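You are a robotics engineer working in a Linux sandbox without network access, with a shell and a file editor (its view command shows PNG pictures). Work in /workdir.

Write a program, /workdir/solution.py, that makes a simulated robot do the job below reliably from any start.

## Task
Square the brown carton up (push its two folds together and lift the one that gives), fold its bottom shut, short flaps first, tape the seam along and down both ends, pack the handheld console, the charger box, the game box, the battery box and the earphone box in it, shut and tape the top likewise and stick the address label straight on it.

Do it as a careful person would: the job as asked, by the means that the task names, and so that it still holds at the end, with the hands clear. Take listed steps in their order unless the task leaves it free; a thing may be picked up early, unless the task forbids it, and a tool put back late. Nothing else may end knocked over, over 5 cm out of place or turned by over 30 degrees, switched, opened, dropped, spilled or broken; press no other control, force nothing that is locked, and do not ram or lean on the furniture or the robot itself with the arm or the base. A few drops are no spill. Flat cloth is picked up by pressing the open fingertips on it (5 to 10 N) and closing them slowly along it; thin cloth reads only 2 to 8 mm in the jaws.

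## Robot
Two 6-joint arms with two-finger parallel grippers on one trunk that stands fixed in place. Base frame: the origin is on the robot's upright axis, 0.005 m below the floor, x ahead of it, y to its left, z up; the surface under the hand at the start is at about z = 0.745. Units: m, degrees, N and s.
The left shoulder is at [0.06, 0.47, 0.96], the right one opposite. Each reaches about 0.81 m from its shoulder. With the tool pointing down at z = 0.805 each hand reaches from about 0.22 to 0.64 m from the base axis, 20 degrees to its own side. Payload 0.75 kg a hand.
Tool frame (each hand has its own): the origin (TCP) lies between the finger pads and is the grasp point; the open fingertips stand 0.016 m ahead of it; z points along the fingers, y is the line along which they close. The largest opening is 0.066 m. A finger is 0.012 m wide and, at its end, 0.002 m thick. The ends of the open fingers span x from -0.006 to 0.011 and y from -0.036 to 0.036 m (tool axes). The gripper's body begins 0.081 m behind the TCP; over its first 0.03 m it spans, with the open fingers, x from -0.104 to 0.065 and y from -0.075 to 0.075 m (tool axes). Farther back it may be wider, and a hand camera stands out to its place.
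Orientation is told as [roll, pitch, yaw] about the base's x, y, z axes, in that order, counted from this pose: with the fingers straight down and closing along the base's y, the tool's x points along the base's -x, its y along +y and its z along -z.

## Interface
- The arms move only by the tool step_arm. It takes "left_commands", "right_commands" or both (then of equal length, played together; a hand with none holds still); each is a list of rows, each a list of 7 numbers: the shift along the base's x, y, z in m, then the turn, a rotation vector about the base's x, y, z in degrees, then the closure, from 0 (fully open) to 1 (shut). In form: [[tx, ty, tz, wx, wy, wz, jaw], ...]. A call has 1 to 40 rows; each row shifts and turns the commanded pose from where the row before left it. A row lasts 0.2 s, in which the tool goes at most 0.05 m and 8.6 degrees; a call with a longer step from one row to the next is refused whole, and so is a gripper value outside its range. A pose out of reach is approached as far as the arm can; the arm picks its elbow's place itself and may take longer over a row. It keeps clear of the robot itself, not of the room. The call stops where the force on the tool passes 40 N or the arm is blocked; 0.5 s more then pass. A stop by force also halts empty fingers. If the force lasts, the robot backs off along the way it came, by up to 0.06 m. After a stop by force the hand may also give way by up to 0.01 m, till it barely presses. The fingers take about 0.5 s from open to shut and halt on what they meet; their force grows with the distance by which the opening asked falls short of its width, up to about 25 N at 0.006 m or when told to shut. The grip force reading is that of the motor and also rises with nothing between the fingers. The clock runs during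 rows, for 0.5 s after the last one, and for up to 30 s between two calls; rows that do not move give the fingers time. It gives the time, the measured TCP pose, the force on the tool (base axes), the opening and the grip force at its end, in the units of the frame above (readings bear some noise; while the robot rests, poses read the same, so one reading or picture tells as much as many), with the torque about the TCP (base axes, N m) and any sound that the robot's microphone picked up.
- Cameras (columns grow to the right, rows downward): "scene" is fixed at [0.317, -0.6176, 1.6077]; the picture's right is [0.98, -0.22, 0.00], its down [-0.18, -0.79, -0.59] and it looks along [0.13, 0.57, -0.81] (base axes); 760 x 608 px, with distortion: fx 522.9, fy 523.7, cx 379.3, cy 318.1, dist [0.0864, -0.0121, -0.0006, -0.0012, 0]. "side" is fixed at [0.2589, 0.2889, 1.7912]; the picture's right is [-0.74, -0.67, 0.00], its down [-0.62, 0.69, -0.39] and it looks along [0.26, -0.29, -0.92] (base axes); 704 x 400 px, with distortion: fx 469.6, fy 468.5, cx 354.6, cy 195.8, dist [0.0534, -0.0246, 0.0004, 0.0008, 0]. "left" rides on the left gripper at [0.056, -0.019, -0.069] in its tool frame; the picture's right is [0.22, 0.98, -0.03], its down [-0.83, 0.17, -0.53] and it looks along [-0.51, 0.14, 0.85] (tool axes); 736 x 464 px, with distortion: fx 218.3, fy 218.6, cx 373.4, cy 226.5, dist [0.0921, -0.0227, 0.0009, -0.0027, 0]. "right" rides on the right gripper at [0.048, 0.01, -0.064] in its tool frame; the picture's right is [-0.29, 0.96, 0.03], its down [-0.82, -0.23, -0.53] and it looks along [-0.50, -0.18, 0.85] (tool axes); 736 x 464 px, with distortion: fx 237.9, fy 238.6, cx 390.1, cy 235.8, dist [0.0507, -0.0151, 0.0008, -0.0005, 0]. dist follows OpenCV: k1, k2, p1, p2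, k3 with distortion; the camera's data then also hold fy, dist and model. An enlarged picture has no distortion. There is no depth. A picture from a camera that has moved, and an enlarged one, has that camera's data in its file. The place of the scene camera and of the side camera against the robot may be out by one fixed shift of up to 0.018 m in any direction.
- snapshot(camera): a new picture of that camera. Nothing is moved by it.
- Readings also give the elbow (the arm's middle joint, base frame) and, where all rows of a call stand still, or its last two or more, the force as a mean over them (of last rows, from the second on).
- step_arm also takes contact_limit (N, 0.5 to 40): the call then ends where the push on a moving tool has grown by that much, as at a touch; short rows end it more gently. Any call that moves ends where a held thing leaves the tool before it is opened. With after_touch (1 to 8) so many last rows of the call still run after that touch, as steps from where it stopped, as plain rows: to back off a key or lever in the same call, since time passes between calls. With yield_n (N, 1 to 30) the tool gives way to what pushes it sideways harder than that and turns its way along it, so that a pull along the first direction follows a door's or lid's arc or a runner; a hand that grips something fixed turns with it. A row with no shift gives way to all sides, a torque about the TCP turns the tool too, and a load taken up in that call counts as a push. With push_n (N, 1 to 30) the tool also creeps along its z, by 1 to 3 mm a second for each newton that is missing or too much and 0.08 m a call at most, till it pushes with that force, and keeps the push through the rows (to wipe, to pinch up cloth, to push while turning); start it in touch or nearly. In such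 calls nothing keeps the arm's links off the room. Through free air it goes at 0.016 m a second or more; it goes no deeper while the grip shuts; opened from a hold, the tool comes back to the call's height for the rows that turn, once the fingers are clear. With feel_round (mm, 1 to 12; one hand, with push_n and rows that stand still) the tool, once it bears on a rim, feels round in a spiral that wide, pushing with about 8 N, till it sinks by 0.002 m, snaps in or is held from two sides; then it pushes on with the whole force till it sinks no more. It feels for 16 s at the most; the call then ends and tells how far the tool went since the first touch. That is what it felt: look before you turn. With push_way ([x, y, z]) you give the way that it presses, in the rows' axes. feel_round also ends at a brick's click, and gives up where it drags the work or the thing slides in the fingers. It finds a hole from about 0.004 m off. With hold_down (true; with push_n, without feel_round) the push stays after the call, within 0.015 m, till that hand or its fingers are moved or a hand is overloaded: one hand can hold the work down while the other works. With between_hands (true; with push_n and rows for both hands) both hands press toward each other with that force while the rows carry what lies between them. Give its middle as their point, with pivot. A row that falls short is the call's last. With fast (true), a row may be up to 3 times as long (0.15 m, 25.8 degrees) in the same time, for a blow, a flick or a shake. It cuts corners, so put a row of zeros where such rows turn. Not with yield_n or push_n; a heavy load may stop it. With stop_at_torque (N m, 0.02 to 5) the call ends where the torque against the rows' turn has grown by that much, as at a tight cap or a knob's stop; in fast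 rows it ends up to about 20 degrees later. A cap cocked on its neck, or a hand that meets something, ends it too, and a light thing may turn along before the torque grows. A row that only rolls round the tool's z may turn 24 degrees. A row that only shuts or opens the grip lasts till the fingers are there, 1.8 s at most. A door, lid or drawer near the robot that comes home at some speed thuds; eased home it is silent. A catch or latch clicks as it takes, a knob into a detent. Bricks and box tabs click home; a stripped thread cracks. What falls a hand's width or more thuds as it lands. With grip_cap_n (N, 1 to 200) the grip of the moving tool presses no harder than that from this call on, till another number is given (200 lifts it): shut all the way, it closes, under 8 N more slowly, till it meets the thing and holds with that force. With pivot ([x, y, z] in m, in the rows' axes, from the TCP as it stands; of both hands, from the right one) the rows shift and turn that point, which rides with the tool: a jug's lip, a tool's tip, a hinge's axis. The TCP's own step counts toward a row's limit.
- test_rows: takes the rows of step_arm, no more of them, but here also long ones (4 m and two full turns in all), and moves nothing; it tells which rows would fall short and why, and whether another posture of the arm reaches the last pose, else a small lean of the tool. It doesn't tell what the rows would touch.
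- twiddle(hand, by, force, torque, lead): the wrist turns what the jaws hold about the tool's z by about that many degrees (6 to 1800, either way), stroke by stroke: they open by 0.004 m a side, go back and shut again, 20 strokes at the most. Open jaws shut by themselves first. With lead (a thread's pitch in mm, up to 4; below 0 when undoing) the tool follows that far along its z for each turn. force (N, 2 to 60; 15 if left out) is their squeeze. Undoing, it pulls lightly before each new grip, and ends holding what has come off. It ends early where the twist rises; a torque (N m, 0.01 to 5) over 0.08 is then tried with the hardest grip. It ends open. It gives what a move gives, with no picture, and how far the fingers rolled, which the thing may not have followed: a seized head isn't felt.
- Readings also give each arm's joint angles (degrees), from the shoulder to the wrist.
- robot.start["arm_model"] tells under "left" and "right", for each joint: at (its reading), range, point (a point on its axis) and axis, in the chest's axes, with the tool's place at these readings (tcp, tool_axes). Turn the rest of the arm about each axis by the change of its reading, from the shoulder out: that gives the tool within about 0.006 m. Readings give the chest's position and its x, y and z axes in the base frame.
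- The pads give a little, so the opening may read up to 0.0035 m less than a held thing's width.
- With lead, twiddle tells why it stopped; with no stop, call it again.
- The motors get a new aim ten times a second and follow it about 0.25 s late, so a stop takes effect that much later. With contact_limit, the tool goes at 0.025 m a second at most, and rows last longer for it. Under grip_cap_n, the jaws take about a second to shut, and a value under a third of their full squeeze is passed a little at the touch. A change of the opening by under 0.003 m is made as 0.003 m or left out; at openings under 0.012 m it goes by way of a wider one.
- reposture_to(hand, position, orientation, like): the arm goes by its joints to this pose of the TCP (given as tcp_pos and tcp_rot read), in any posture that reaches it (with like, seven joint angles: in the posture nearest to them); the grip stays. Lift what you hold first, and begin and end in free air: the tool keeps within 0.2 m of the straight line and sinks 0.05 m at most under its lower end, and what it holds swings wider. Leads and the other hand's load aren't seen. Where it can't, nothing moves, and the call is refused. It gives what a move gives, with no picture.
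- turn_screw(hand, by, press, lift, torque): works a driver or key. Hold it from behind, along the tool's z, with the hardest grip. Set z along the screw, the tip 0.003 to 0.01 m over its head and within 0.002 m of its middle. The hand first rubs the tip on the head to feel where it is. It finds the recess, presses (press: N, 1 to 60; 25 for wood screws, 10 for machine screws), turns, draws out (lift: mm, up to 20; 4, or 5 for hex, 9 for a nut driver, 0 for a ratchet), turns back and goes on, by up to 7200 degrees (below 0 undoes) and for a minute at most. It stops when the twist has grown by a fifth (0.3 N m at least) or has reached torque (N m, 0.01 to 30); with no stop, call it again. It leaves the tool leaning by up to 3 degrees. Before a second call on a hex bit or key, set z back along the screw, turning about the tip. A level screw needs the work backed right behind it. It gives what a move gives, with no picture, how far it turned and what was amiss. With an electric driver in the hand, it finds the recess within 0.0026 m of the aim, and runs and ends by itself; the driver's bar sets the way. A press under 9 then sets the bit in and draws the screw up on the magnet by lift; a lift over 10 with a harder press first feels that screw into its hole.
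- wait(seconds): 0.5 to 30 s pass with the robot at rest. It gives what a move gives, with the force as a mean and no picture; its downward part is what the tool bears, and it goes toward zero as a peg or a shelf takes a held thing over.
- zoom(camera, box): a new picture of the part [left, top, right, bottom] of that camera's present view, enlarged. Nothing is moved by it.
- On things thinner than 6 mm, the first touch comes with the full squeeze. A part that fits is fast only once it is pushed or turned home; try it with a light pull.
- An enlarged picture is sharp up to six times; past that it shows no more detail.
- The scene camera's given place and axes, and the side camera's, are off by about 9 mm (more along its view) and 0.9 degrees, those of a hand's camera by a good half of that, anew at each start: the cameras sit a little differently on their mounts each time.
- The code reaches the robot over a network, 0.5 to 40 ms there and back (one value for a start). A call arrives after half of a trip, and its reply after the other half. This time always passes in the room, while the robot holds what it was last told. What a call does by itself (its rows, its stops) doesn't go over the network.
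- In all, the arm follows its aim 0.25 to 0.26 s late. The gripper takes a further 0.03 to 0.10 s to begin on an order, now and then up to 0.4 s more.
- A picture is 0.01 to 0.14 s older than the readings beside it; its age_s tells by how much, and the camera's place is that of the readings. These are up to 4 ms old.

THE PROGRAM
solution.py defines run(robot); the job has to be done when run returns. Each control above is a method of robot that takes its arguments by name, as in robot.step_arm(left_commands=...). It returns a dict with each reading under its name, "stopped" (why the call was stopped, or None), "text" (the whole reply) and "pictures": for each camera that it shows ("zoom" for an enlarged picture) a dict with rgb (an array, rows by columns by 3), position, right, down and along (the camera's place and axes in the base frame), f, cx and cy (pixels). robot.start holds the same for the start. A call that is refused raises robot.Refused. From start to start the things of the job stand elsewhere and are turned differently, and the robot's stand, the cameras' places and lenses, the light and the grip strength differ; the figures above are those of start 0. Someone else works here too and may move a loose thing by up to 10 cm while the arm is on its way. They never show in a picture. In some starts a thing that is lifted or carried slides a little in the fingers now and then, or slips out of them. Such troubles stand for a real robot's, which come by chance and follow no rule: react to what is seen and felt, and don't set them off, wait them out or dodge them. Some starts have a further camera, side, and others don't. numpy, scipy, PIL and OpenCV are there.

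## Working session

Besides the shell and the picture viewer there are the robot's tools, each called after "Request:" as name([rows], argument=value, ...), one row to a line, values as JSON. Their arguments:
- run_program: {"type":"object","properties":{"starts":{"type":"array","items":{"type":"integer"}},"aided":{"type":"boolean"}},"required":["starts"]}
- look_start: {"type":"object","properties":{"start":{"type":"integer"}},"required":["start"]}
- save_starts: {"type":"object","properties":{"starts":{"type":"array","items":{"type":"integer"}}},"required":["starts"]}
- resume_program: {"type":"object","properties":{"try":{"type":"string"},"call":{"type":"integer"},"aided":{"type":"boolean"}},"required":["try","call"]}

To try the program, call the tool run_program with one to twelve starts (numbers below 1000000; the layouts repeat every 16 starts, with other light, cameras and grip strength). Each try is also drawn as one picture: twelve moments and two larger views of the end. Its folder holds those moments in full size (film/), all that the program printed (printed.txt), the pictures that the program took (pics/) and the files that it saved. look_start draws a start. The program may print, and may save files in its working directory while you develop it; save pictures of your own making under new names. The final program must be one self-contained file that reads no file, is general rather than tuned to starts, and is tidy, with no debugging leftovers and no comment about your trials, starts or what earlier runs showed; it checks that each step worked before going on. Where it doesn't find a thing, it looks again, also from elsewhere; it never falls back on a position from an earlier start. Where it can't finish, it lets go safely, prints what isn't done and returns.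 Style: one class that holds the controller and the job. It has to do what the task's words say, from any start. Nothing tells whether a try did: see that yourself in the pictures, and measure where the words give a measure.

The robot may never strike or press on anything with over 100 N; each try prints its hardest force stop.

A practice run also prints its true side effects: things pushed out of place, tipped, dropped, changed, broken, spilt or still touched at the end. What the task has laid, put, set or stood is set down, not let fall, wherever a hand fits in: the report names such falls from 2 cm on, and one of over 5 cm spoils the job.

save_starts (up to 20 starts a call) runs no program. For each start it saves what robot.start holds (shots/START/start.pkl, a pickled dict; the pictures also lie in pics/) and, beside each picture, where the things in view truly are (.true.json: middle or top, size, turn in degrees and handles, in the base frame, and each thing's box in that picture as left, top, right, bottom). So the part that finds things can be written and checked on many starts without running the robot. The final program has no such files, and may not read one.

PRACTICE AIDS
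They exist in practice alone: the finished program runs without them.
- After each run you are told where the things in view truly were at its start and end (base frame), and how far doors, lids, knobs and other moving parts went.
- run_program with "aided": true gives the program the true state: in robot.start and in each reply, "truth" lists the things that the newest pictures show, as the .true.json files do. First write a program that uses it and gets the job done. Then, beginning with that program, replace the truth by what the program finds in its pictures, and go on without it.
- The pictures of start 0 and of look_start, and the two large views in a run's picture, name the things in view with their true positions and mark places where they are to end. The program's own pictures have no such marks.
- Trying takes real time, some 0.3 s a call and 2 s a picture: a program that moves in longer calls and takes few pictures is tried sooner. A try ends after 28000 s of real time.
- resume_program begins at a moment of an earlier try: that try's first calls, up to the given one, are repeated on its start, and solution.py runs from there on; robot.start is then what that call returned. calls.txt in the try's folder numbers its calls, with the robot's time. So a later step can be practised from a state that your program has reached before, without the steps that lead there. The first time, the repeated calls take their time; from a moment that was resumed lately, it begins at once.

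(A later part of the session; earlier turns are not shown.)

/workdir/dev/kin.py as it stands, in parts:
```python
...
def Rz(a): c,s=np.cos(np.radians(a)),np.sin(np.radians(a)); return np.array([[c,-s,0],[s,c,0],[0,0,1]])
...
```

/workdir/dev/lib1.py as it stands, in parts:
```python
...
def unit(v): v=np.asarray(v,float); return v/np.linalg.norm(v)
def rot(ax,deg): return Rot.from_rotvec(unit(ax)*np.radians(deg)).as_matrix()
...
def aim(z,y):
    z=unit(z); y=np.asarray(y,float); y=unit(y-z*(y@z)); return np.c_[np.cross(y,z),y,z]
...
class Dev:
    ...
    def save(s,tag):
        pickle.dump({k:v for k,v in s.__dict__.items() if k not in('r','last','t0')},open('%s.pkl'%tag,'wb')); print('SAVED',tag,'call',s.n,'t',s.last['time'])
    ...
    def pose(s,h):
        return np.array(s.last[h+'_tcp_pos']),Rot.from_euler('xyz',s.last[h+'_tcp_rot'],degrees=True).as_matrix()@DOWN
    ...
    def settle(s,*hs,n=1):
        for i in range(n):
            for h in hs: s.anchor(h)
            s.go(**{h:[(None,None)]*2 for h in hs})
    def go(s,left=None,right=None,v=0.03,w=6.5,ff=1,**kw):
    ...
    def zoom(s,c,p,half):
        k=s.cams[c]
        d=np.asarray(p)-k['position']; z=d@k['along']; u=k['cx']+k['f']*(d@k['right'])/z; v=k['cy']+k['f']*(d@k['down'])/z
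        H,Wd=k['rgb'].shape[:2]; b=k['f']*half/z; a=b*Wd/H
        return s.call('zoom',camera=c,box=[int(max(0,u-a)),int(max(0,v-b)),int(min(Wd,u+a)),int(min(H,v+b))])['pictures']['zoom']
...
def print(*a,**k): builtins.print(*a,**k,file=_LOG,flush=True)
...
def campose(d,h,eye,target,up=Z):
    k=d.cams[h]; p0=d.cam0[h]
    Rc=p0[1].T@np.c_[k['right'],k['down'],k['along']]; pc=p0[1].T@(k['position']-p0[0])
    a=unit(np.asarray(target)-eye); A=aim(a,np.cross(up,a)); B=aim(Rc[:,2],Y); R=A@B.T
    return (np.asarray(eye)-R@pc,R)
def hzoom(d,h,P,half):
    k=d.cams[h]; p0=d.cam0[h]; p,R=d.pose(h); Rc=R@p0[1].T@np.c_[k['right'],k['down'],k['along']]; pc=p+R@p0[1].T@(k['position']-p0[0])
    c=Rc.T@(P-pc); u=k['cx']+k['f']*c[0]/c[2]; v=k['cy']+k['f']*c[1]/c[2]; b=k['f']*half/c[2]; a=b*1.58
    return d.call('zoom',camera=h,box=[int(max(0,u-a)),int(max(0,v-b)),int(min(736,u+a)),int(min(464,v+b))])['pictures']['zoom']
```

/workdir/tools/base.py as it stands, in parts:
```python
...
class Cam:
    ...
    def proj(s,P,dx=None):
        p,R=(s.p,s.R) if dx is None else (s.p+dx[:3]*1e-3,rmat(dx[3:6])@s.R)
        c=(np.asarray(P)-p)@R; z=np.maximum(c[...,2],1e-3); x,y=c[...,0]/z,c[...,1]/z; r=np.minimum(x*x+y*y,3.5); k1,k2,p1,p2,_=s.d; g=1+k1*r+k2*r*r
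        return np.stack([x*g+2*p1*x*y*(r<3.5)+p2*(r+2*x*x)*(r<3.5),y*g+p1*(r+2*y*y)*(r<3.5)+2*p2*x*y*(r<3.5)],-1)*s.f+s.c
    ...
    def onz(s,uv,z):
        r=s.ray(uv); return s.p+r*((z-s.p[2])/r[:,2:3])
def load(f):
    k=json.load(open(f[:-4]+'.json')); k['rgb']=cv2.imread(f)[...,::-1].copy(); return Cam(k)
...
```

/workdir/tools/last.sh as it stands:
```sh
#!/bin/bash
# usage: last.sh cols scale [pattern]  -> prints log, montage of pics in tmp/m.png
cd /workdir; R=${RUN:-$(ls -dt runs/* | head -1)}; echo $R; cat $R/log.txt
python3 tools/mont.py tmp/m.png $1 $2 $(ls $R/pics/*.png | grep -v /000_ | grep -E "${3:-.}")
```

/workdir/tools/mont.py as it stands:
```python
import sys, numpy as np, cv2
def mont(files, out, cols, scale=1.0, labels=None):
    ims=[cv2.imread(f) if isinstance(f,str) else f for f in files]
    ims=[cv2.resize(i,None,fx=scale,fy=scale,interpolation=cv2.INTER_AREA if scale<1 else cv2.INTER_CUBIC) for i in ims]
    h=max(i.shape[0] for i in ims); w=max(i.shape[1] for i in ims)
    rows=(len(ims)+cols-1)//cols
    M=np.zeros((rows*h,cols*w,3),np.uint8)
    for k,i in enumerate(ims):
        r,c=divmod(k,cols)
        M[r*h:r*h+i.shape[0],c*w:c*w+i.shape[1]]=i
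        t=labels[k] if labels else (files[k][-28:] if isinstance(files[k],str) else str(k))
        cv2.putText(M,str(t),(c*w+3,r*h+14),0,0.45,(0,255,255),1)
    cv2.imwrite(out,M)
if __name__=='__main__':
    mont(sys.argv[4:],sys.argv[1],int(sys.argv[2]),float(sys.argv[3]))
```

View /workdir/start0/pics/000_side.png

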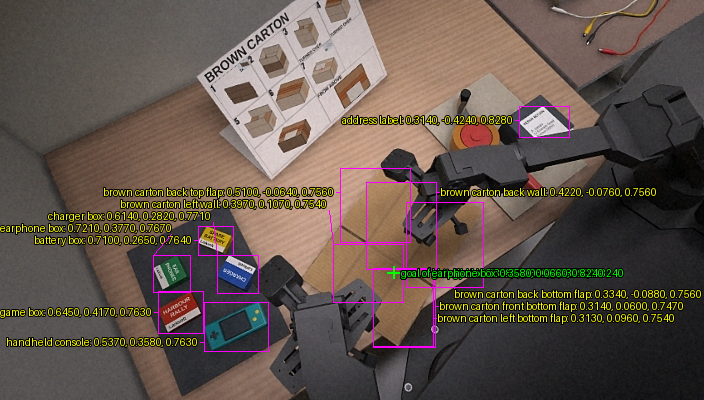

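View /workdir/start0/pics/000_scene.png

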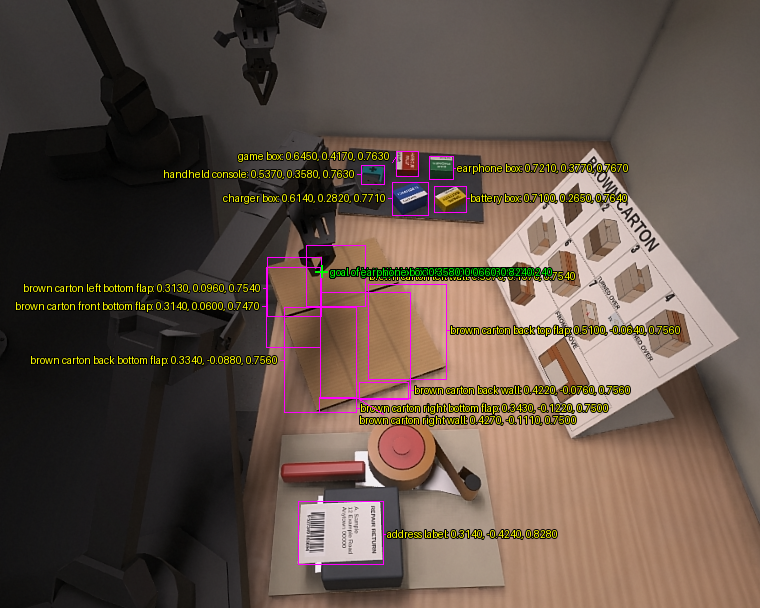

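```bash
cd /workdir && RUN=runs/012_start9 tools/last.sh 2 0.8 '038|047' >/dev/null
```

```text
(no output)
```

View /workdir/tmp/m.png

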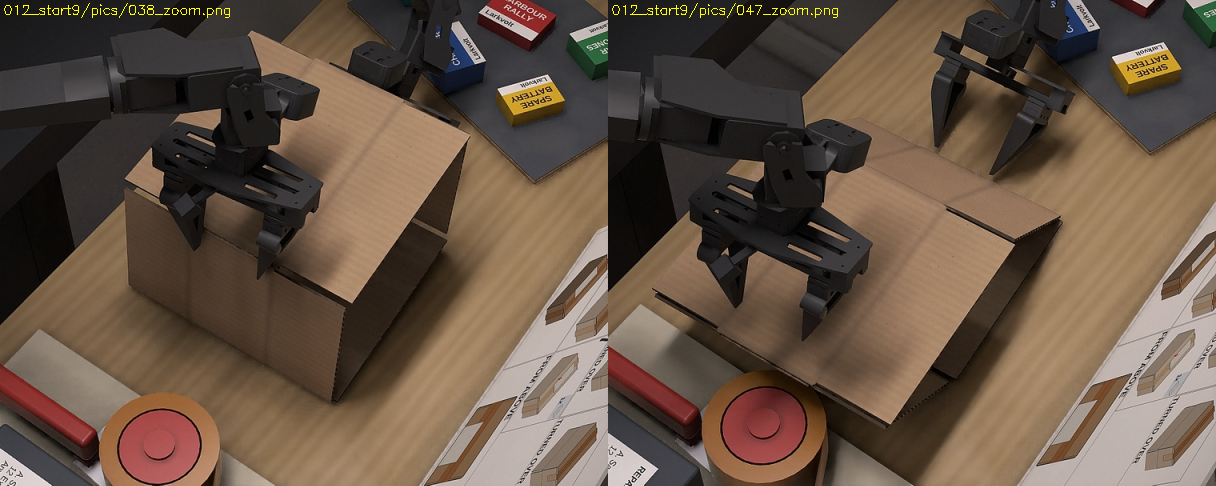

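```bash
cd /workdir && ls runs/010_start9/pics/*.png; python3 tools/mont.py tmp/m.png 2 1.0 $(ls runs/010_start9/pics/*zoom.png | head -2); python3 - <<'E'
import json,glob
for f in glob.glob('/workdir/shots/9/pics/*.true.json'):
    for t in json.load(open(f))['things']:
        if 'gun' in t['name'] or 'tape' in t['name'] or 'goal' in t['name']: print(f[-20:],t)
E
```

```text
runs/010_start9/pics/000_left.png
runs/010_start9/pics/000_right.png
runs/010_start9/pics/000_scene.png
runs/010_start9/pics/000_side.png
runs/010_start9/pics/003_right.png
runs/010_start9/pics/004_zoom.png
runs/010_start9/pics/008_zoom.png
runs/010_start9/pics/019_zoom.png
runs/010_start9/pics/020_zoom.png
runs/010_start9/pics/021_left.png
runs/010_start9/pics/022_right.png
```

View /workdir/tmp/m.png

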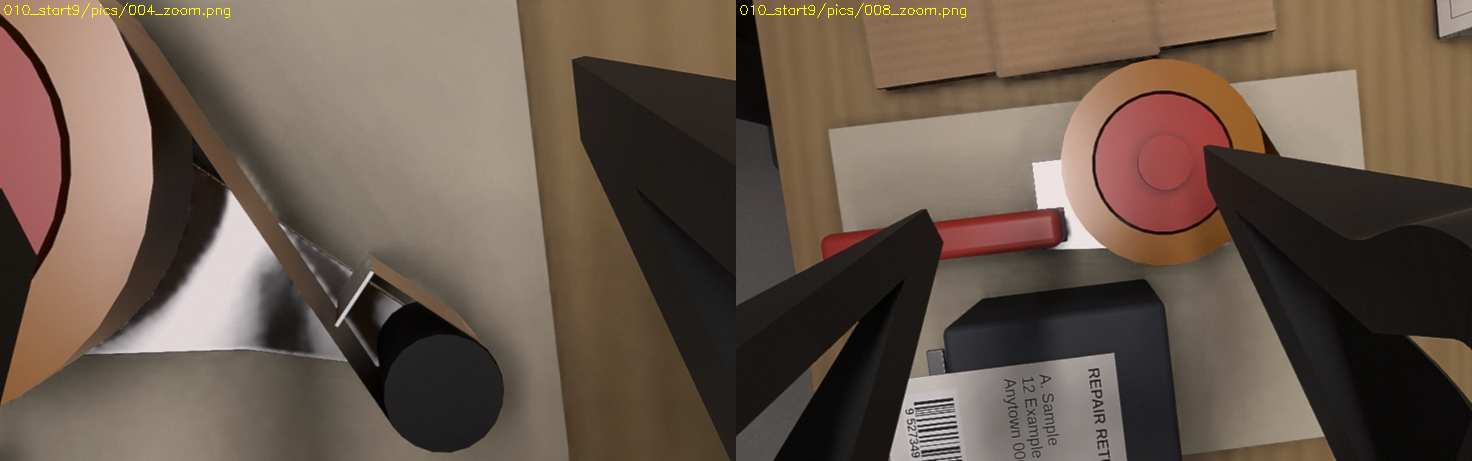

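```bash
cd /workdir && cat >> tools/base.py <<'E'
def topdown(cam,z,x0,x1,y0,y1,res=.001,grid=.05):
    xs=np.arange(x1,x0,-res); ys=np.arange(y1,y0,-res); P=np.stack([*np.meshgrid(xs,ys,indexing='ij'),np.full((len(xs),len(ys)),z)],-1)
    uv=cam.proj(P).astype(np.float32); im=cv2.remap(cam.rgb[...,::-1].copy(),uv[...,0],uv[...,1],cv2.INTER_CUBIC)
    if grid:
        for x in np.arange(np.ceil(x0/grid)*grid,x1,grid):
            for y in np.arange(np.ceil(y0/grid)*grid,y1,grid): cv2.circle(im,(int((y1-y)/res),int((x1-x)/res)),1,(0,255,0),-1)
    return im
def truth(n): return {t['name']:t for f in glob.glob(f'/workdir/shots/{n}/pics/*.true.json') for t in json.load(open(f))['things']}
def start(n): return pickle.load(open(f'/workdir/shots/{n}/start.pkl','rb'))
import glob
E
python3 - <<'E'
exec(open('/workdir/tools/base.py').read())
ims=[]
for n in range(16):
    T=truth(n); st=start(n); z=T['brown carton']['foot_top_z'][0]
    ims.append(topdown(Cam(st['pictures']['side']),z+.01,.1,.85,-.58,.58,.003,.1))
    print(n,[(k,t['centre'],t['yaw']) for k,t in T.items() if 'gun' in k or k=='address label' or k=='brown carton'])
mont(ims,'/workdir/tmp/m.png',4)
E
```

```text
0 [('brown carton', [0.402, 0.073, 0.747], -82.0), ('address label', [0.314, -0.424, 0.828], -101.0)]
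1 [('brown carton', [0.496, 0.059, 0.737], -115.0), ('address label', [0.408, -0.401, 0.818], -96.0)]
2 [('brown carton', [0.488, 0.083, 0.747], -103.0), ('address label', [0.333, -0.416, 0.828], -103.0)]
3 [('brown carton', [0.487, 0.044, 0.751], -101.0), ('address label', [0.291, -0.361, 0.832], -104.0), ('red tape gun', [0.376, -0.261, 0.786], -14.0)]Traceback (most recent call last):
  File "<stdin>", line 4, in <module>
KeyError: 'brown carton'
```

View /workdir/tmp/m.png

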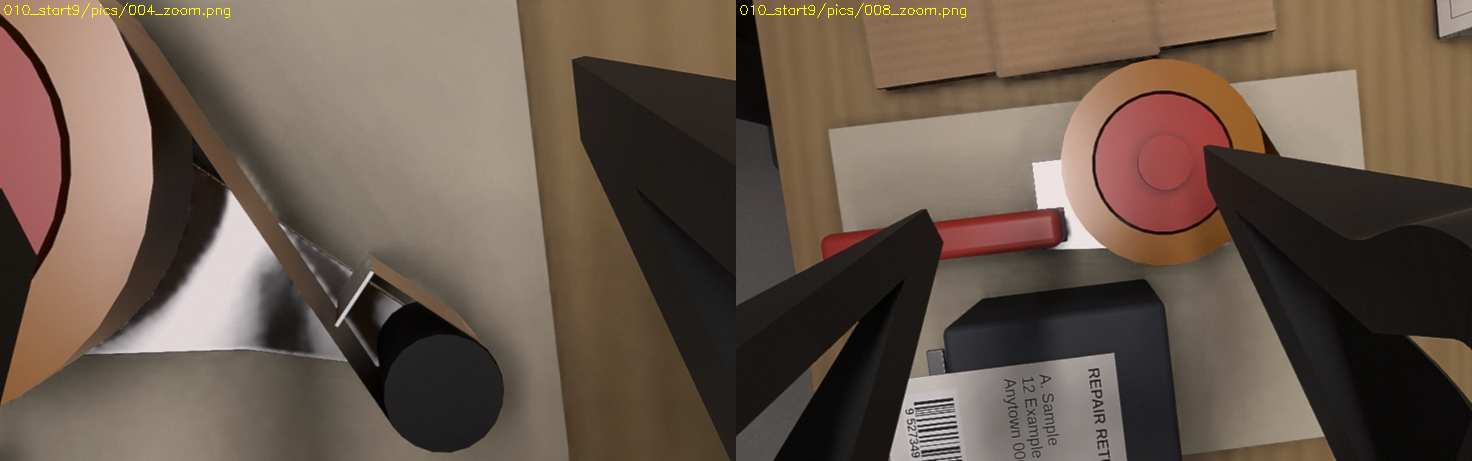

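```bash
cd /workdir && cat >> tools/base.py <<'E'
def tablez(T):
    return T['brown carton']['foot_top_z'][0] if 'brown carton' in T else T['address label']['centre'][2]-.083
E
python3 - <<'E'
exec(open('/workdir/tools/base.py').read())
ims=[]
for n in range(16):
    T=truth(n); st=start(n); z=tablez(T)
    ims.append(topdown(Cam(st['pictures']['side']),z+.01,.1,.85,-.58,.58,.003,.1))
    print(n,[(k[:7],t['centre'],t['yaw']) for k,t in T.items() if 'gun' in k or k=='address label' or k=='brown carton'])
mont(ims,'/workdir/tmp/m.png',4)
E
```

```text
0 [('brown c', [0.402, 0.073, 0.747], -82.0), ('address', [0.314, -0.424, 0.828], -101.0)]
1 [('brown c', [0.496, 0.059, 0.737], -115.0), ('address', [0.408, -0.401, 0.818], -96.0)]
2 [('brown c', [0.488, 0.083, 0.747], -103.0), ('address', [0.333, -0.416, 0.828], -103.0)]
3 [('brown c', [0.487, 0.044, 0.751], -101.0), ('address', [0.291, -0.361, 0.832], -104.0), ('red tap', [0.376, -0.261, 0.786], -14.0)]
4 [('address', [0.354, -0.453, 0.831], -106.0)]
5 [('brown c', [0.47, 0.054, 0.746], -92.0), ('address', [0.418, -0.393, 0.828], -88.0)]
6 [('brown c', [0.469, 0.156, 0.74], -95.0), ('address', [0.461, -0.352, 0.821], -83.0)]
7 [('brown c', [0.51, 0.07, 0.742], -101.0), ('address', [0.345, -0.392, 0.823], -92.0), ('red tap', [0.408, -0.276, 0.777], -2.0)]
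8 [('brown c', [0.452, 0.12, 0.748], -93.0), ('address', [0.435, -0.358, 0.83], -85.0), ('red tap', [0.484, -0.235, 0.784], 5.0)]
9 [('brown c', [0.445, 0.083, 0.742], -89.0), ('address', [0.39, -0.376, 0.823], -91.0)]
10 [('address', [0.409, -0.38, 0.82], -86.0), ('red tap', [0.466, -0.253, 0.774], 14.0)]
11 [('brown c', [0.381, 0.1, 0.736], -90.0), ('address', [0.339, -0.36, 0.818], -92.0), ('red tap', [0.402, -0.244, 0.771], -2.0)]
12 [('brown c', [0.41, 0.162, 0.746], -71.0), ('address', [0.408, -0.341, 0.827], -72.0)]
13 [('brown c', [0.473, 0.128, 0.744], -93.0), ('address', [0.422, -0.364, 0.826], -88.0)]
14 [('brown c', [0.462, 0.116, 0.737], -96.0), ('address', [0.341, -0.365, 0.819], -101.0)]
15 [('brown c', [0.497, 0.157, 0.744], -90.0), ('address', [0.415, -0.35, 0.826], -85.0), ('red tap', [0.463, -0.227, 0.779], 5.0)]
```

View /workdir/tmp/m.png

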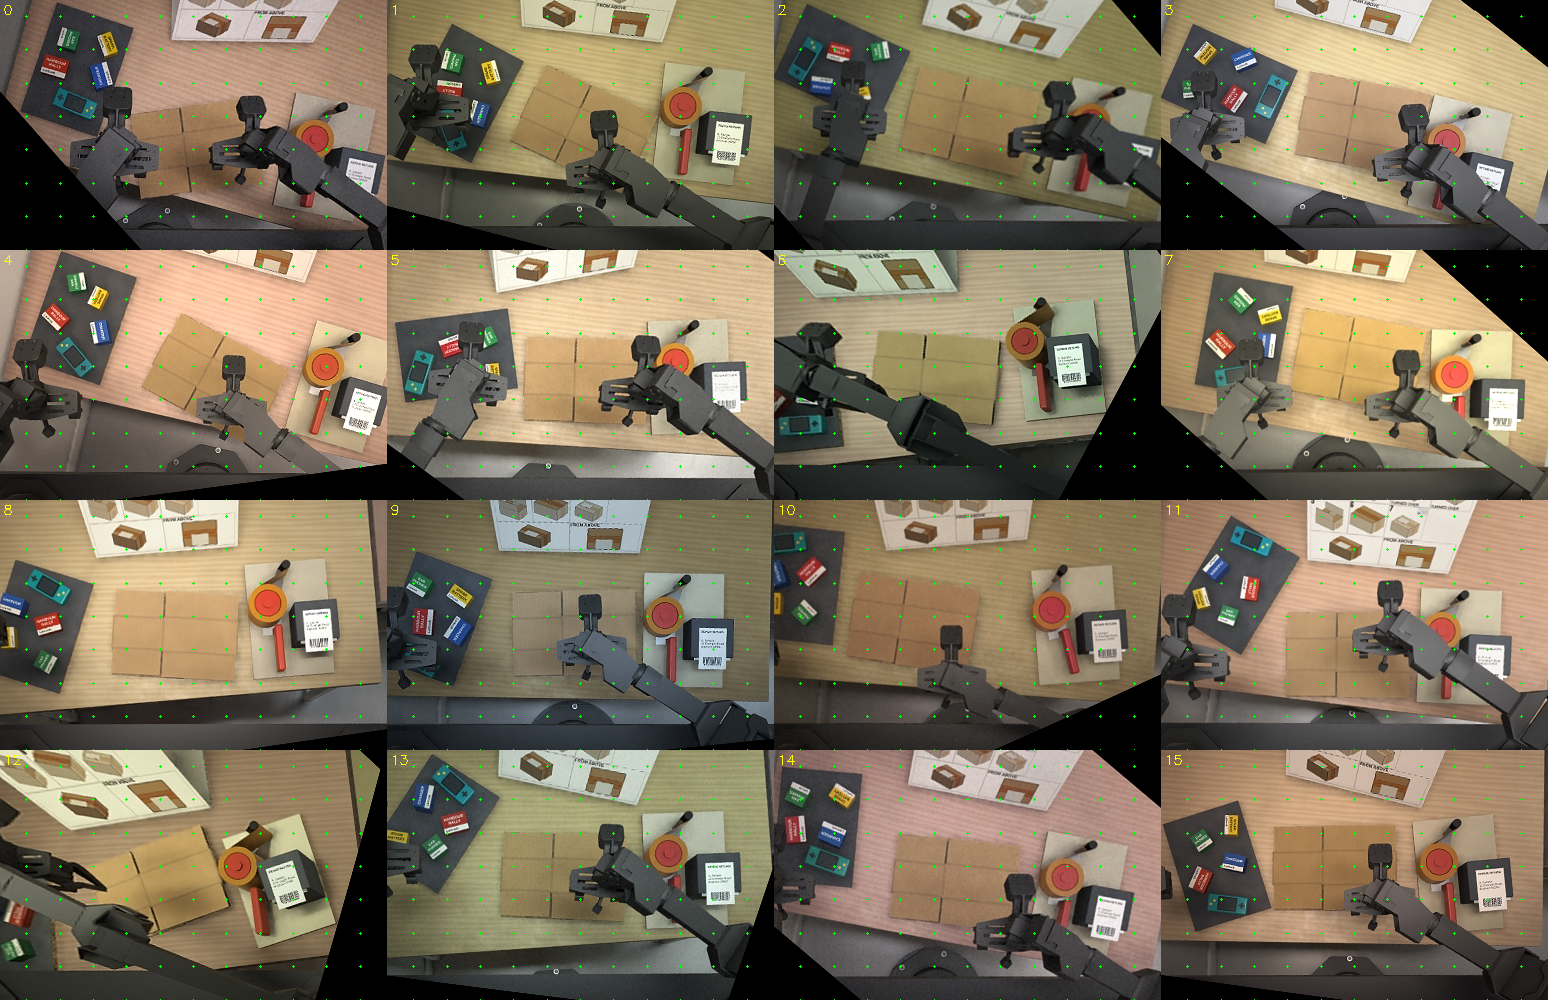

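```bash
cd /workdir && cat > dev/e6.py <<'E'
def run(robot):
    d=Dev(robot); d.z0=d.T['brown carton']['foot_top_z'][0]
    g=d.T['red tape gun']; G=np.array(g['centre']); a=Rz(g['yaw'])@X; b=np.cross(Z,a); print(g,d.z0)
    d.zoom('side',G,.17); d.zoom('scene',G,.15); d.zoom('side',G+.125*a-.04*b,.045); d.zoom('scene',G+.125*a-.04*b,.05)
    d.go(right=campose(d,'right',G+.2*b+.12*Z-.08*a,G-.06*a)); d.settle('right'); hzoom(d,'right',G-.06*a,.08); hzoom(d,'right',G+.12*a-.03*b,.05)
    d.go(right=campose(d,'right',G+.25*Z-.08*a,G-.02*a)); d.settle('right'); hzoom(d,'right',G-.04*a,.12)
    d.save('a')
E
cat dev/lib1.py dev/e6.py > solution.py; python3 tools/dry.py 8
```

```text
dry ok, 9 s
```

Request:
run_program(starts=[8], aided=true)

```text
start 8: the program ran to its end; ended at 9 s after 11 calls; force stops 0; side effects: none; picture: runs/013_start8/film.png
truly, at the start (base frame, m): brown carton middle [0.452, 0.12, 0.748], turned -93.0 degrees; handheld console middle [0.583, 0.411, 0.764], turned -120.0 degrees; brown carton inside top [0.407, 0.122, 0.825], turned -93.0 degrees; charger box middle [0.527, 0.51, 0.771], turned -109.0 degrees; game box middle [0.475, 0.414, 0.763], turned -74.0 degrees; battery box middle [0.435, 0.529, 0.764], turned 3.0 degrees; earphone box middle [0.363, 0.417, 0.767], turned -28.0 degrees; address label middle [0.435, -0.358, 0.83], turned -85.0 degrees; label feeder middle [0.461, -0.356, 0.792], turned -85.0 degrees; red plug middle [0.616, -0.725, 0.752], turned -18.0 degrees; black plug middle [0.647, -0.707, 0.752], turned 57.0 degrees; black job board middle [0.473, 0.452, 0.751], turned 73.0 degrees; cream job board middle [0.495, -0.295, 0.751], turned -85.0 degrees; white plug middle [0.716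, -0.669, 0.752], turned 1.0 degrees; red tape gun middle [0.484, -0.235, 0.784], turned 5.0 degrees; brown carton left bottom flap middle [0.369, 0.16, 0.755], turned to 0.0 degrees (shut 90.0, open 0.0)
truly, at the end (base frame, m): brown carton middle [0.452, 0.12, 0.748], turned -93.0 degrees; handheld console middle [0.583, 0.411, 0.764], turned -120.0 degrees; brown carton inside top [0.407, 0.122, 0.825], turned -93.0 degrees; charger box middle [0.527, 0.51, 0.771], turned -109.0 degrees; game box middle [0.475, 0.414, 0.763], turned -74.0 degrees; battery box middle [0.435, 0.529, 0.764], turned 3.0 degrees; earphone box middle [0.363, 0.417, 0.767], turned -28.0 degrees; address label middle [0.435, -0.358, 0.83], turned -85.0 degrees; red tape gun middle [0.484, -0.235, 0.784], turned 5.0 degrees; label feeder middle [0.461, -0.356, 0.792], turned -85.0 degrees; cream job board middle [0.495, -0.295, 0.751], turned -85.0 degrees; brown carton right wall middle [0.441, -0.065, 0.751], turned to 2.0 degrees (shut 90.0, open 0.0); brown carton right bottom flap middle [0.356, -0.06, 0.751], turned to -0.0 degrees (shut 90.0, open 0.0); brown carton right top flap middle [0.525, -0.07, 0.751], turned to -0.0 degrees (shut 90.0, open 0.0); brown carton back wall middle [0.443, -0.03, 0.757], turned to 178.0 degrees (shut 90.0, open 0.0); brown carton back bottom flap middle [0.354, -0.025, 0.757], turned to 0.0 degrees (shut 90.0, open 0.0)
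truly, parts that move: brown carton left bottom flap turns from 90 (shut) to 0 (open) degrees: 0 at the start, 0 to 0 on the way, 0 at the end; brown carton right bottom flap turns from 90 (shut) to 0 (open) degrees: -0 at the start, -0 to -0 on the way, -0 at the end; brown carton right wall turns from 90 (shut) to 0 (open) degrees: 2 at the start, 2 to 2 on the way, 2 at the end; brown carton back wall turns from 90 (shut) to 0 (open) degrees: 178 at the start, 178 to 178 on the way, 178 at the end; brown carton back bottom flap turns from 90 (shut) to 0 (open) degrees: 0 at the start, 0 to 0 on the way, 0 at the end; brown carton back top flap turns from 90 (shut) to 0 (open) degrees: 0 at the start, 0 to 0 on the way, 0 at the end; brown carton right top flap turns from 90 (shut) to 0 (open) degrees: -0 at the start, -0 to -0 on the way, -0 at the end
```

```bash
cd /workdir && tools/last.sh 2 1.0 zoom
```

```text
runs/013_start8
{'name': 'red tape gun', 'centre': [0.484, -0.235, 0.784], 'size': [0.307, 0.125, 0.058], 'yaw': 5.0, 'tilt': 0, 'foot_top_z': [0.755, 0.813], 'handles': [[0.392, -0.26, 0.784]]} 0.747
SAVED a call 11 t 9.2
```

View /workdir/tmp/m.png

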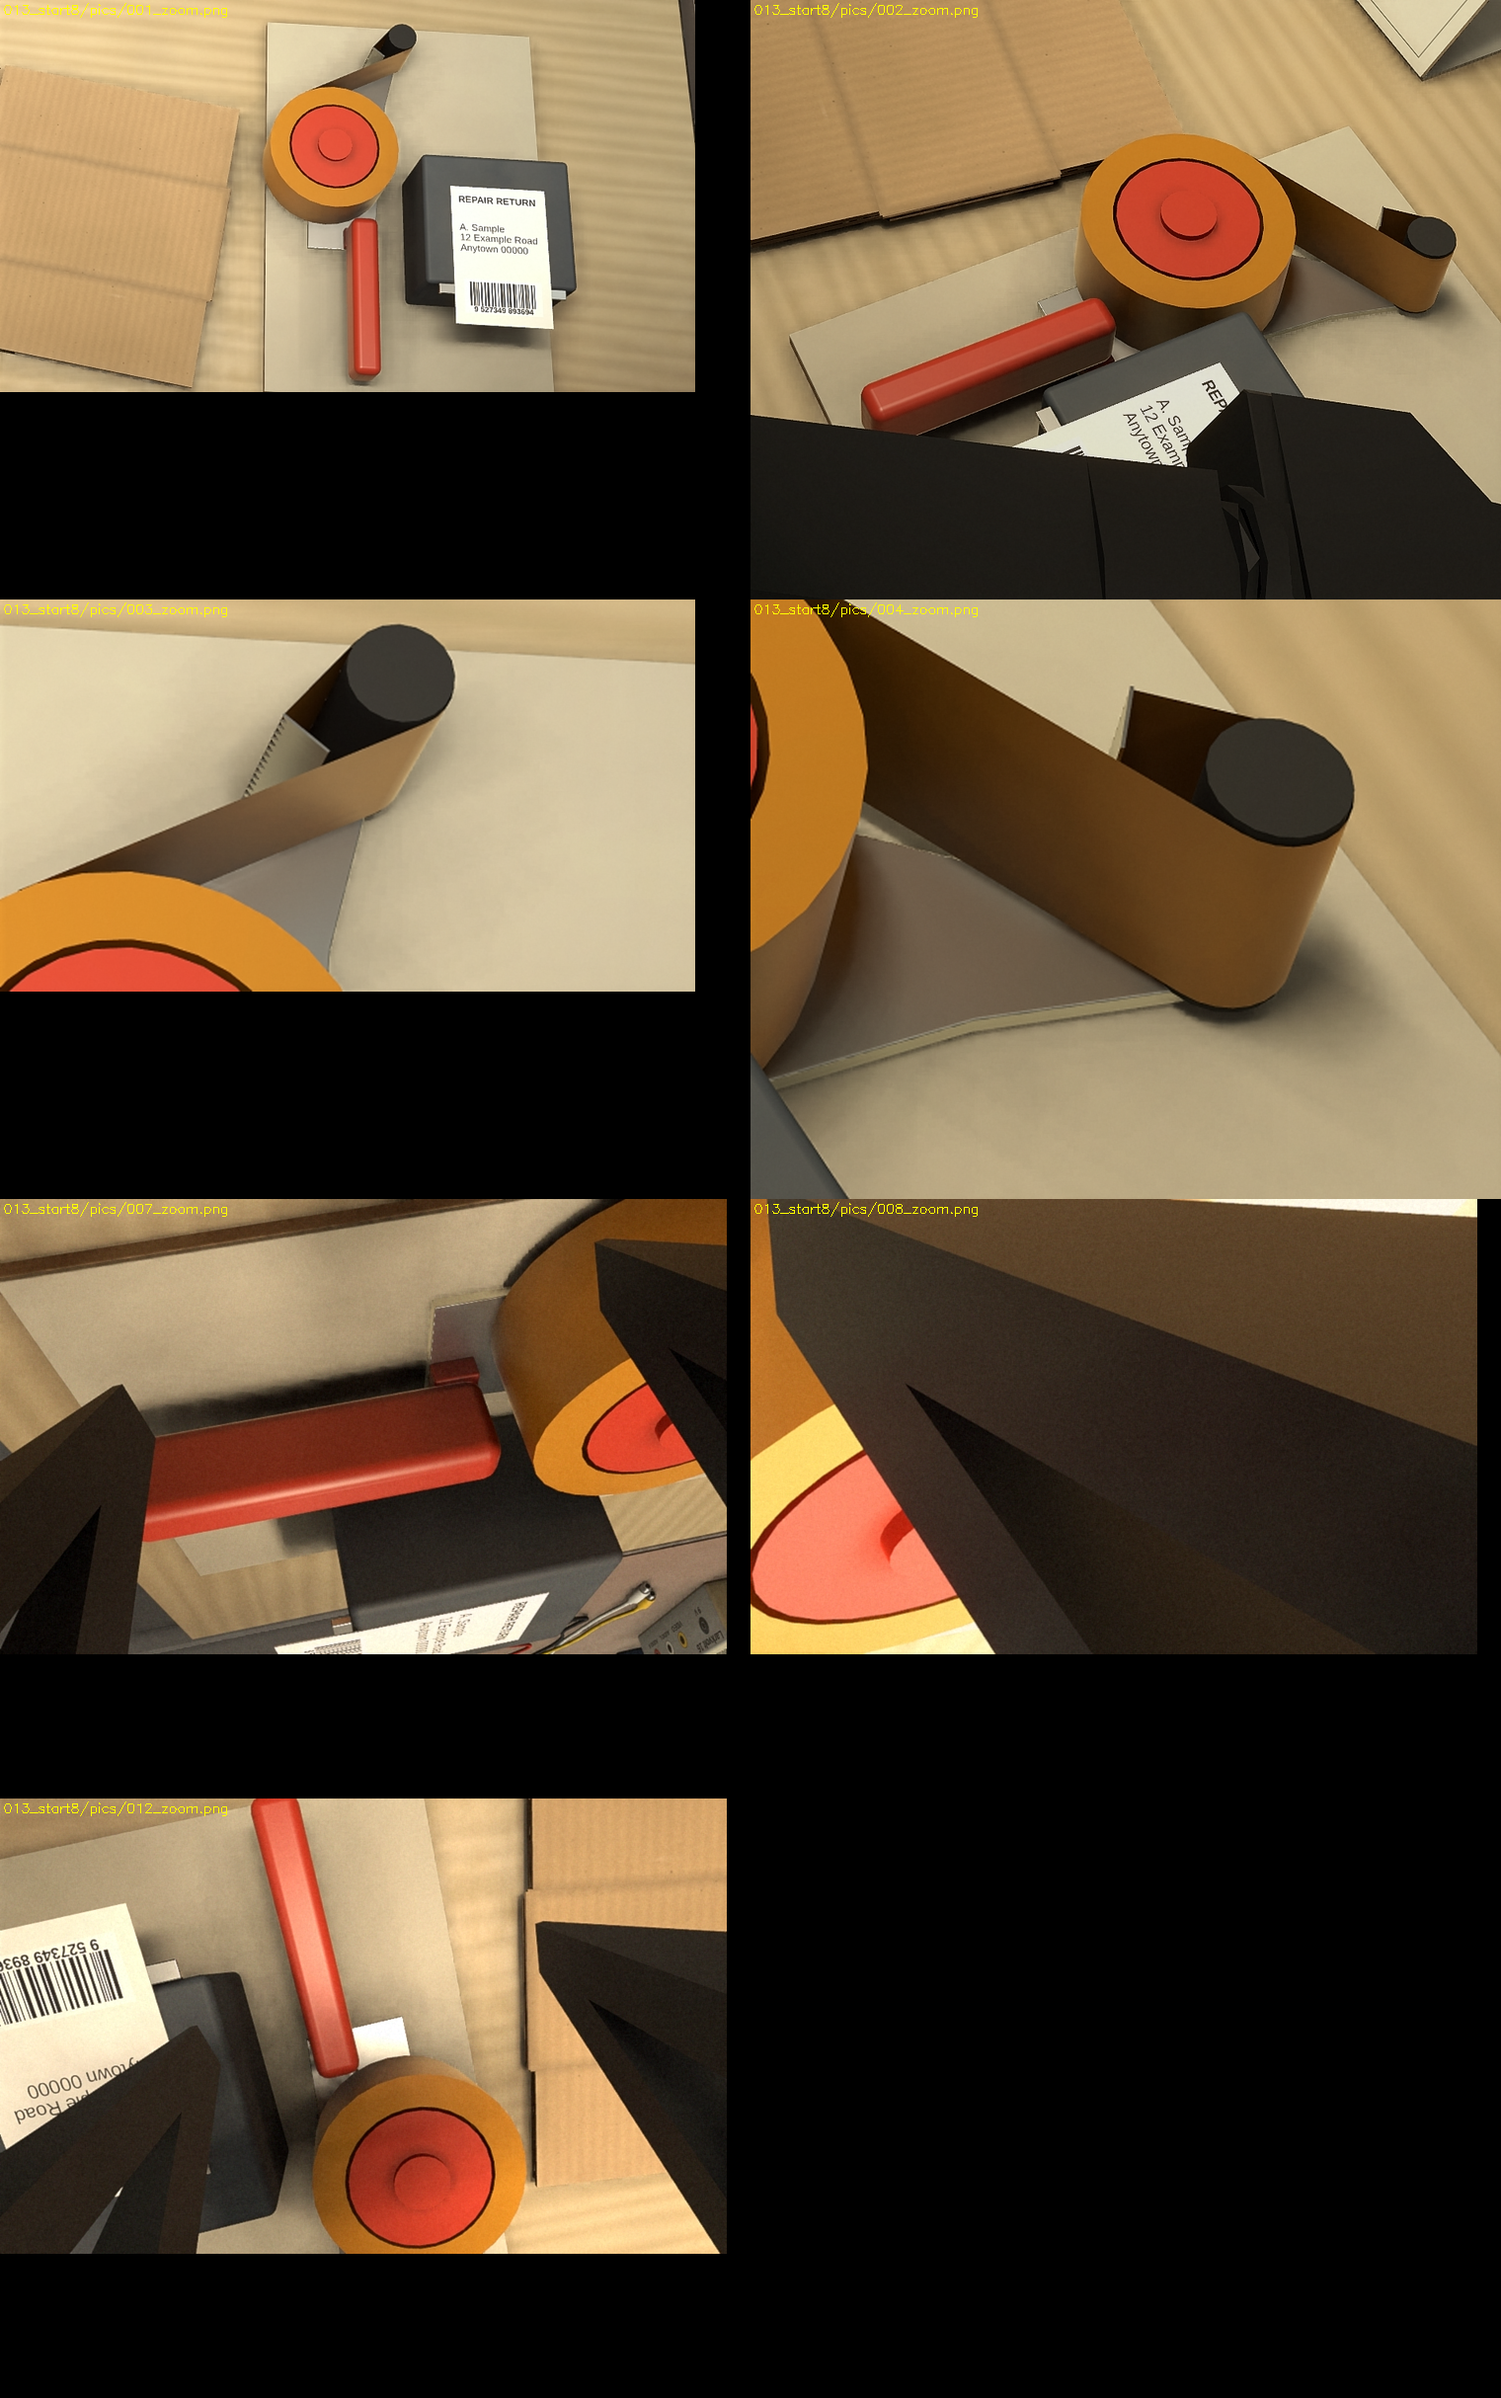

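```bash
cd /workdir && python3 - <<'E'
exec(open('/workdir/tools/base.py').read())
G=np.array([.484,-.235,.784]); a=Rz(5)@X; b=np.cross(Z,a); k=1520/1512
def g(cam,uv,z): 
    P=cam.onz(np.array(uv)*k,z)-G; return np.round(np.c_[P@a,P@b]*1000,1)
c=load('runs/013_start8/pics/001_zoom.png')
print('roll',g(c,[(337,146),(272,146),(402,150),(337,87),(337,205)],.808)); print('roller',g(c,[(405,37)],.809)); print('handle',g(c,[(367,221),(371,378),(357,300),(382,300)],.799))
print('feeder',g(c,[(422,156),(572,164),(580,290),(418,286)],.828)); print('label',g(c,[(454,187),(548,193),(558,331),(459,326)],.83))
c=load('runs/013_start8/pics/003_zoom.png')
print('roller',g(c,[(404,678-605),(350,678-605),(458,680-605)],.809),'blade',g(c,[(288,719-605),(331,756-605)],.809))
E
```

```text
roll [[ 38.4  15.8]
 [ 35.2  70.8]
 [ 37.9 -39.1]
 [ 93.1  15.1]
 [-14.5  16.5]]
roller [[143.9 -44.7]]
handle [[ -24.1  -10.1]
 [-156.4  -10.6]
 [ -92.7   -0.5]
 [ -91.5  -20.9]]
feeder [[  25.4  -50.7]
 [  25.4 -174.3]
 [ -82.2 -172.5]
 [ -86.3  -43.6]]
label [[  -1.2  -75.5]
 [  -2.  -152. ]
 [-117.3 -151.9]
 [-117.7  -74.2]]
roller [[144.6 -45.3]
 [143.9 -33.3]
 [144.8 -57.3]] blade [[133.  -19.2]
 [124.5 -28.5]]
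```

```bash
cd /workdir
cat > dev/e7.py <<'E'
def run(robot):
    d=Dev(robot); k=d.cams['side']; P=np.array([.5,-.05,1.0]); v=unit(P-k['position']); z=unit(np.cross(v,np.cross([.7,.7,0],v))); y=np.cross(z,v); rec=[]
    for ang,j in ((0,0),(0,1),(90,1),(180,0)):
        R=rot(z,ang-180)@aim(z,y); 
        if ang==0 and R[2,0]<0: y=-y; R=rot(z,ang-180)@aim(z,y)
        if ang==180: R=rot(z,-10)@R
        d.go(right=[(P,R,j),(None,None),(None,None)]); p,R=d.pose('right'); rec.append((p,R,d.zoom('side',P-.12*z,.17)))
    pickle.dump(rec,open('rec.pkl','wb'))
E
cat dev/lib1.py dev/e7.py > solution.py; python3 tools/dry.py 8
```

```text
dry ok, 14 s
```

Request:
run_program(starts=[8], aided=true)

```text
start 8: the program ran to its end; ended at 14 s after 8 calls; force stops 0; side effects: none; picture: runs/014_start8/film.png
truly, at the start (base frame, m): brown carton middle [0.452, 0.12, 0.748], turned -93.0 degrees; handheld console middle [0.583, 0.411, 0.764], turned -120.0 degrees; brown carton inside top [0.407, 0.122, 0.825], turned -93.0 degrees; charger box middle [0.527, 0.51, 0.771], turned -109.0 degrees; game box middle [0.475, 0.414, 0.763], turned -74.0 degrees; battery box middle [0.435, 0.529, 0.764], turned 3.0 degrees; earphone box middle [0.363, 0.417, 0.767], turned -28.0 degrees; address label middle [0.435, -0.358, 0.83], turned -85.0 degrees; label feeder middle [0.461, -0.356, 0.792], turned -85.0 degrees; red plug middle [0.616, -0.725, 0.752], turned -18.0 degrees; black plug middle [0.647, -0.707, 0.752], turned 57.0 degrees; black job board middle [0.473, 0.452, 0.751], turned 73.0 degrees; cream job board middle [0.495, -0.295, 0.751], turned -85.0 degrees; white plug middle [0.716, -0.669, 0.752], turned 1.0 degrees; red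 tape gun middle [0.484, -0.235, 0.784], turned 5.0 degrees; brown carton left bottom flap middle [0.369, 0.16, 0.755], turned to 0.0 degrees (shut 90.0, open 0.0)
truly, at the end (base frame, m): brown carton middle [0.452, 0.12, 0.748], turned -93.0 degrees; handheld console middle [0.583, 0.411, 0.764], turned -120.0 degrees; brown carton inside top [0.407, 0.122, 0.825], turned -93.0 degrees; charger box middle [0.527, 0.51, 0.771], turned -109.0 degrees; game box middle [0.475, 0.414, 0.763], turned -74.0 degrees; battery box middle [0.435, 0.529, 0.764], turned 3.0 degrees; earphone box middle [0.363, 0.417, 0.767], turned -28.0 degrees; address label middle [0.435, -0.358, 0.83], turned -85.0 degrees; brown carton back top flap middle [0.531, -0.035, 0.757], turned to 0.0 degrees (shut 90.0, open 0.0); brown carton back wall middle [0.443, -0.03, 0.757], turned to 178.0 degrees (shut 90.0, open 0.0); brown carton right wall middle [0.441, -0.065, 0.751], turned to 2.0 degrees (shut 90.0, open 0.0); red tape gun middle [0.484, -0.235, 0.784], turned 5.0 degrees; brown carton back bottom flap middle [0.354, -0.025, 0.757], turned to 0.0 degrees (shut 90.0, open 0.0); brown carton right bottom flap middle [0.356, -0.06, 0.751], turned to -0.0 degrees (shut 90.0, open 0.0); brown carton front top flap middle [0.54, 0.114, 0.748], turned to 0.0 degrees (shut 90.0, open 0.0); brown carton left top flap middle [0.539, 0.15, 0.755], turned to 0.0 degrees (shut 90.0, open 0.0)
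truly, parts that move: brown carton left bottom flap turns from 90 (shut) to 0 (open) degrees: 0 at the start, 0 to 0 on the way, 0 at the end; brown carton back top flap turns from 90 (shut) to 0 (open) degrees: 0 at the start, 0 to 0 on the way, 0 at the end; brown carton back wall turns from 90 (shut) to 0 (open) degrees: 178 at the start, 178 to 178 on the way, 178 at the end; brown carton right wall turns from 90 (shut) to 0 (open) degrees: 2 at the start, 2 to 2 on the way, 2 at the end; brown carton back bottom flap turns from 90 (shut) to 0 (open) degrees: 0 at the start, 0 to 0 on the way, 0 at the end; brown carton right bottom flap turns from 90 (shut) to 0 (open) degrees: -0 at the start, -0 to -0 on the way, -0 at the end; brown carton front top flap turns from 90 (shut) to 0 (open) degrees: 0 at the start, 0 to 0 on the way, 0 at the end; brown carton left top flap turns from 90 (shut) to 0 (open) degrees: 0 at the start, 0 to 0 on the way, 0 at the end
```

```bash
cd /workdir && python3 - <<'E'
exec(open('/workdir/tools/base.py').read())
R0=sorted(glob.glob('runs/*'))[-1]; ims=[]
for i,(p,R,k) in enumerate(pickle.load(open(R0+'/rec.pkl','rb'))):
    c=Cam(k); res=.0005; ax=R[:,0] if i==2 else R[:,1]
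    zs=np.arange(-.30,.02,res); ys=np.arange(-.13,.13,res); P=p+.016*R[:,2]+zs[None,:,None]*R[:,2]+ys[:,None,None]*ax
    uv=c.proj(P).astype(np.float32); im=cv2.remap(c.rgb[...,::-1].copy(),uv[...,0],uv[...,1],cv2.INTER_CUBIC); im=np.uint8(255*(im/255)**.55)
    for z in np.arange(-.3,.021,.02):
        for y in np.arange(-.12,.13,.02): cv2.circle(im,(int(round((z+.3)/res)),int(round((y+.13)/res))),2 if abs(y)<.001 or abs(z*10-round(z*10))<.01 else 1,(0,255,0),-1)
    ims.append(im)
mont(ims,'tmp/m.png',2)
E
```

```text
(no output)
```

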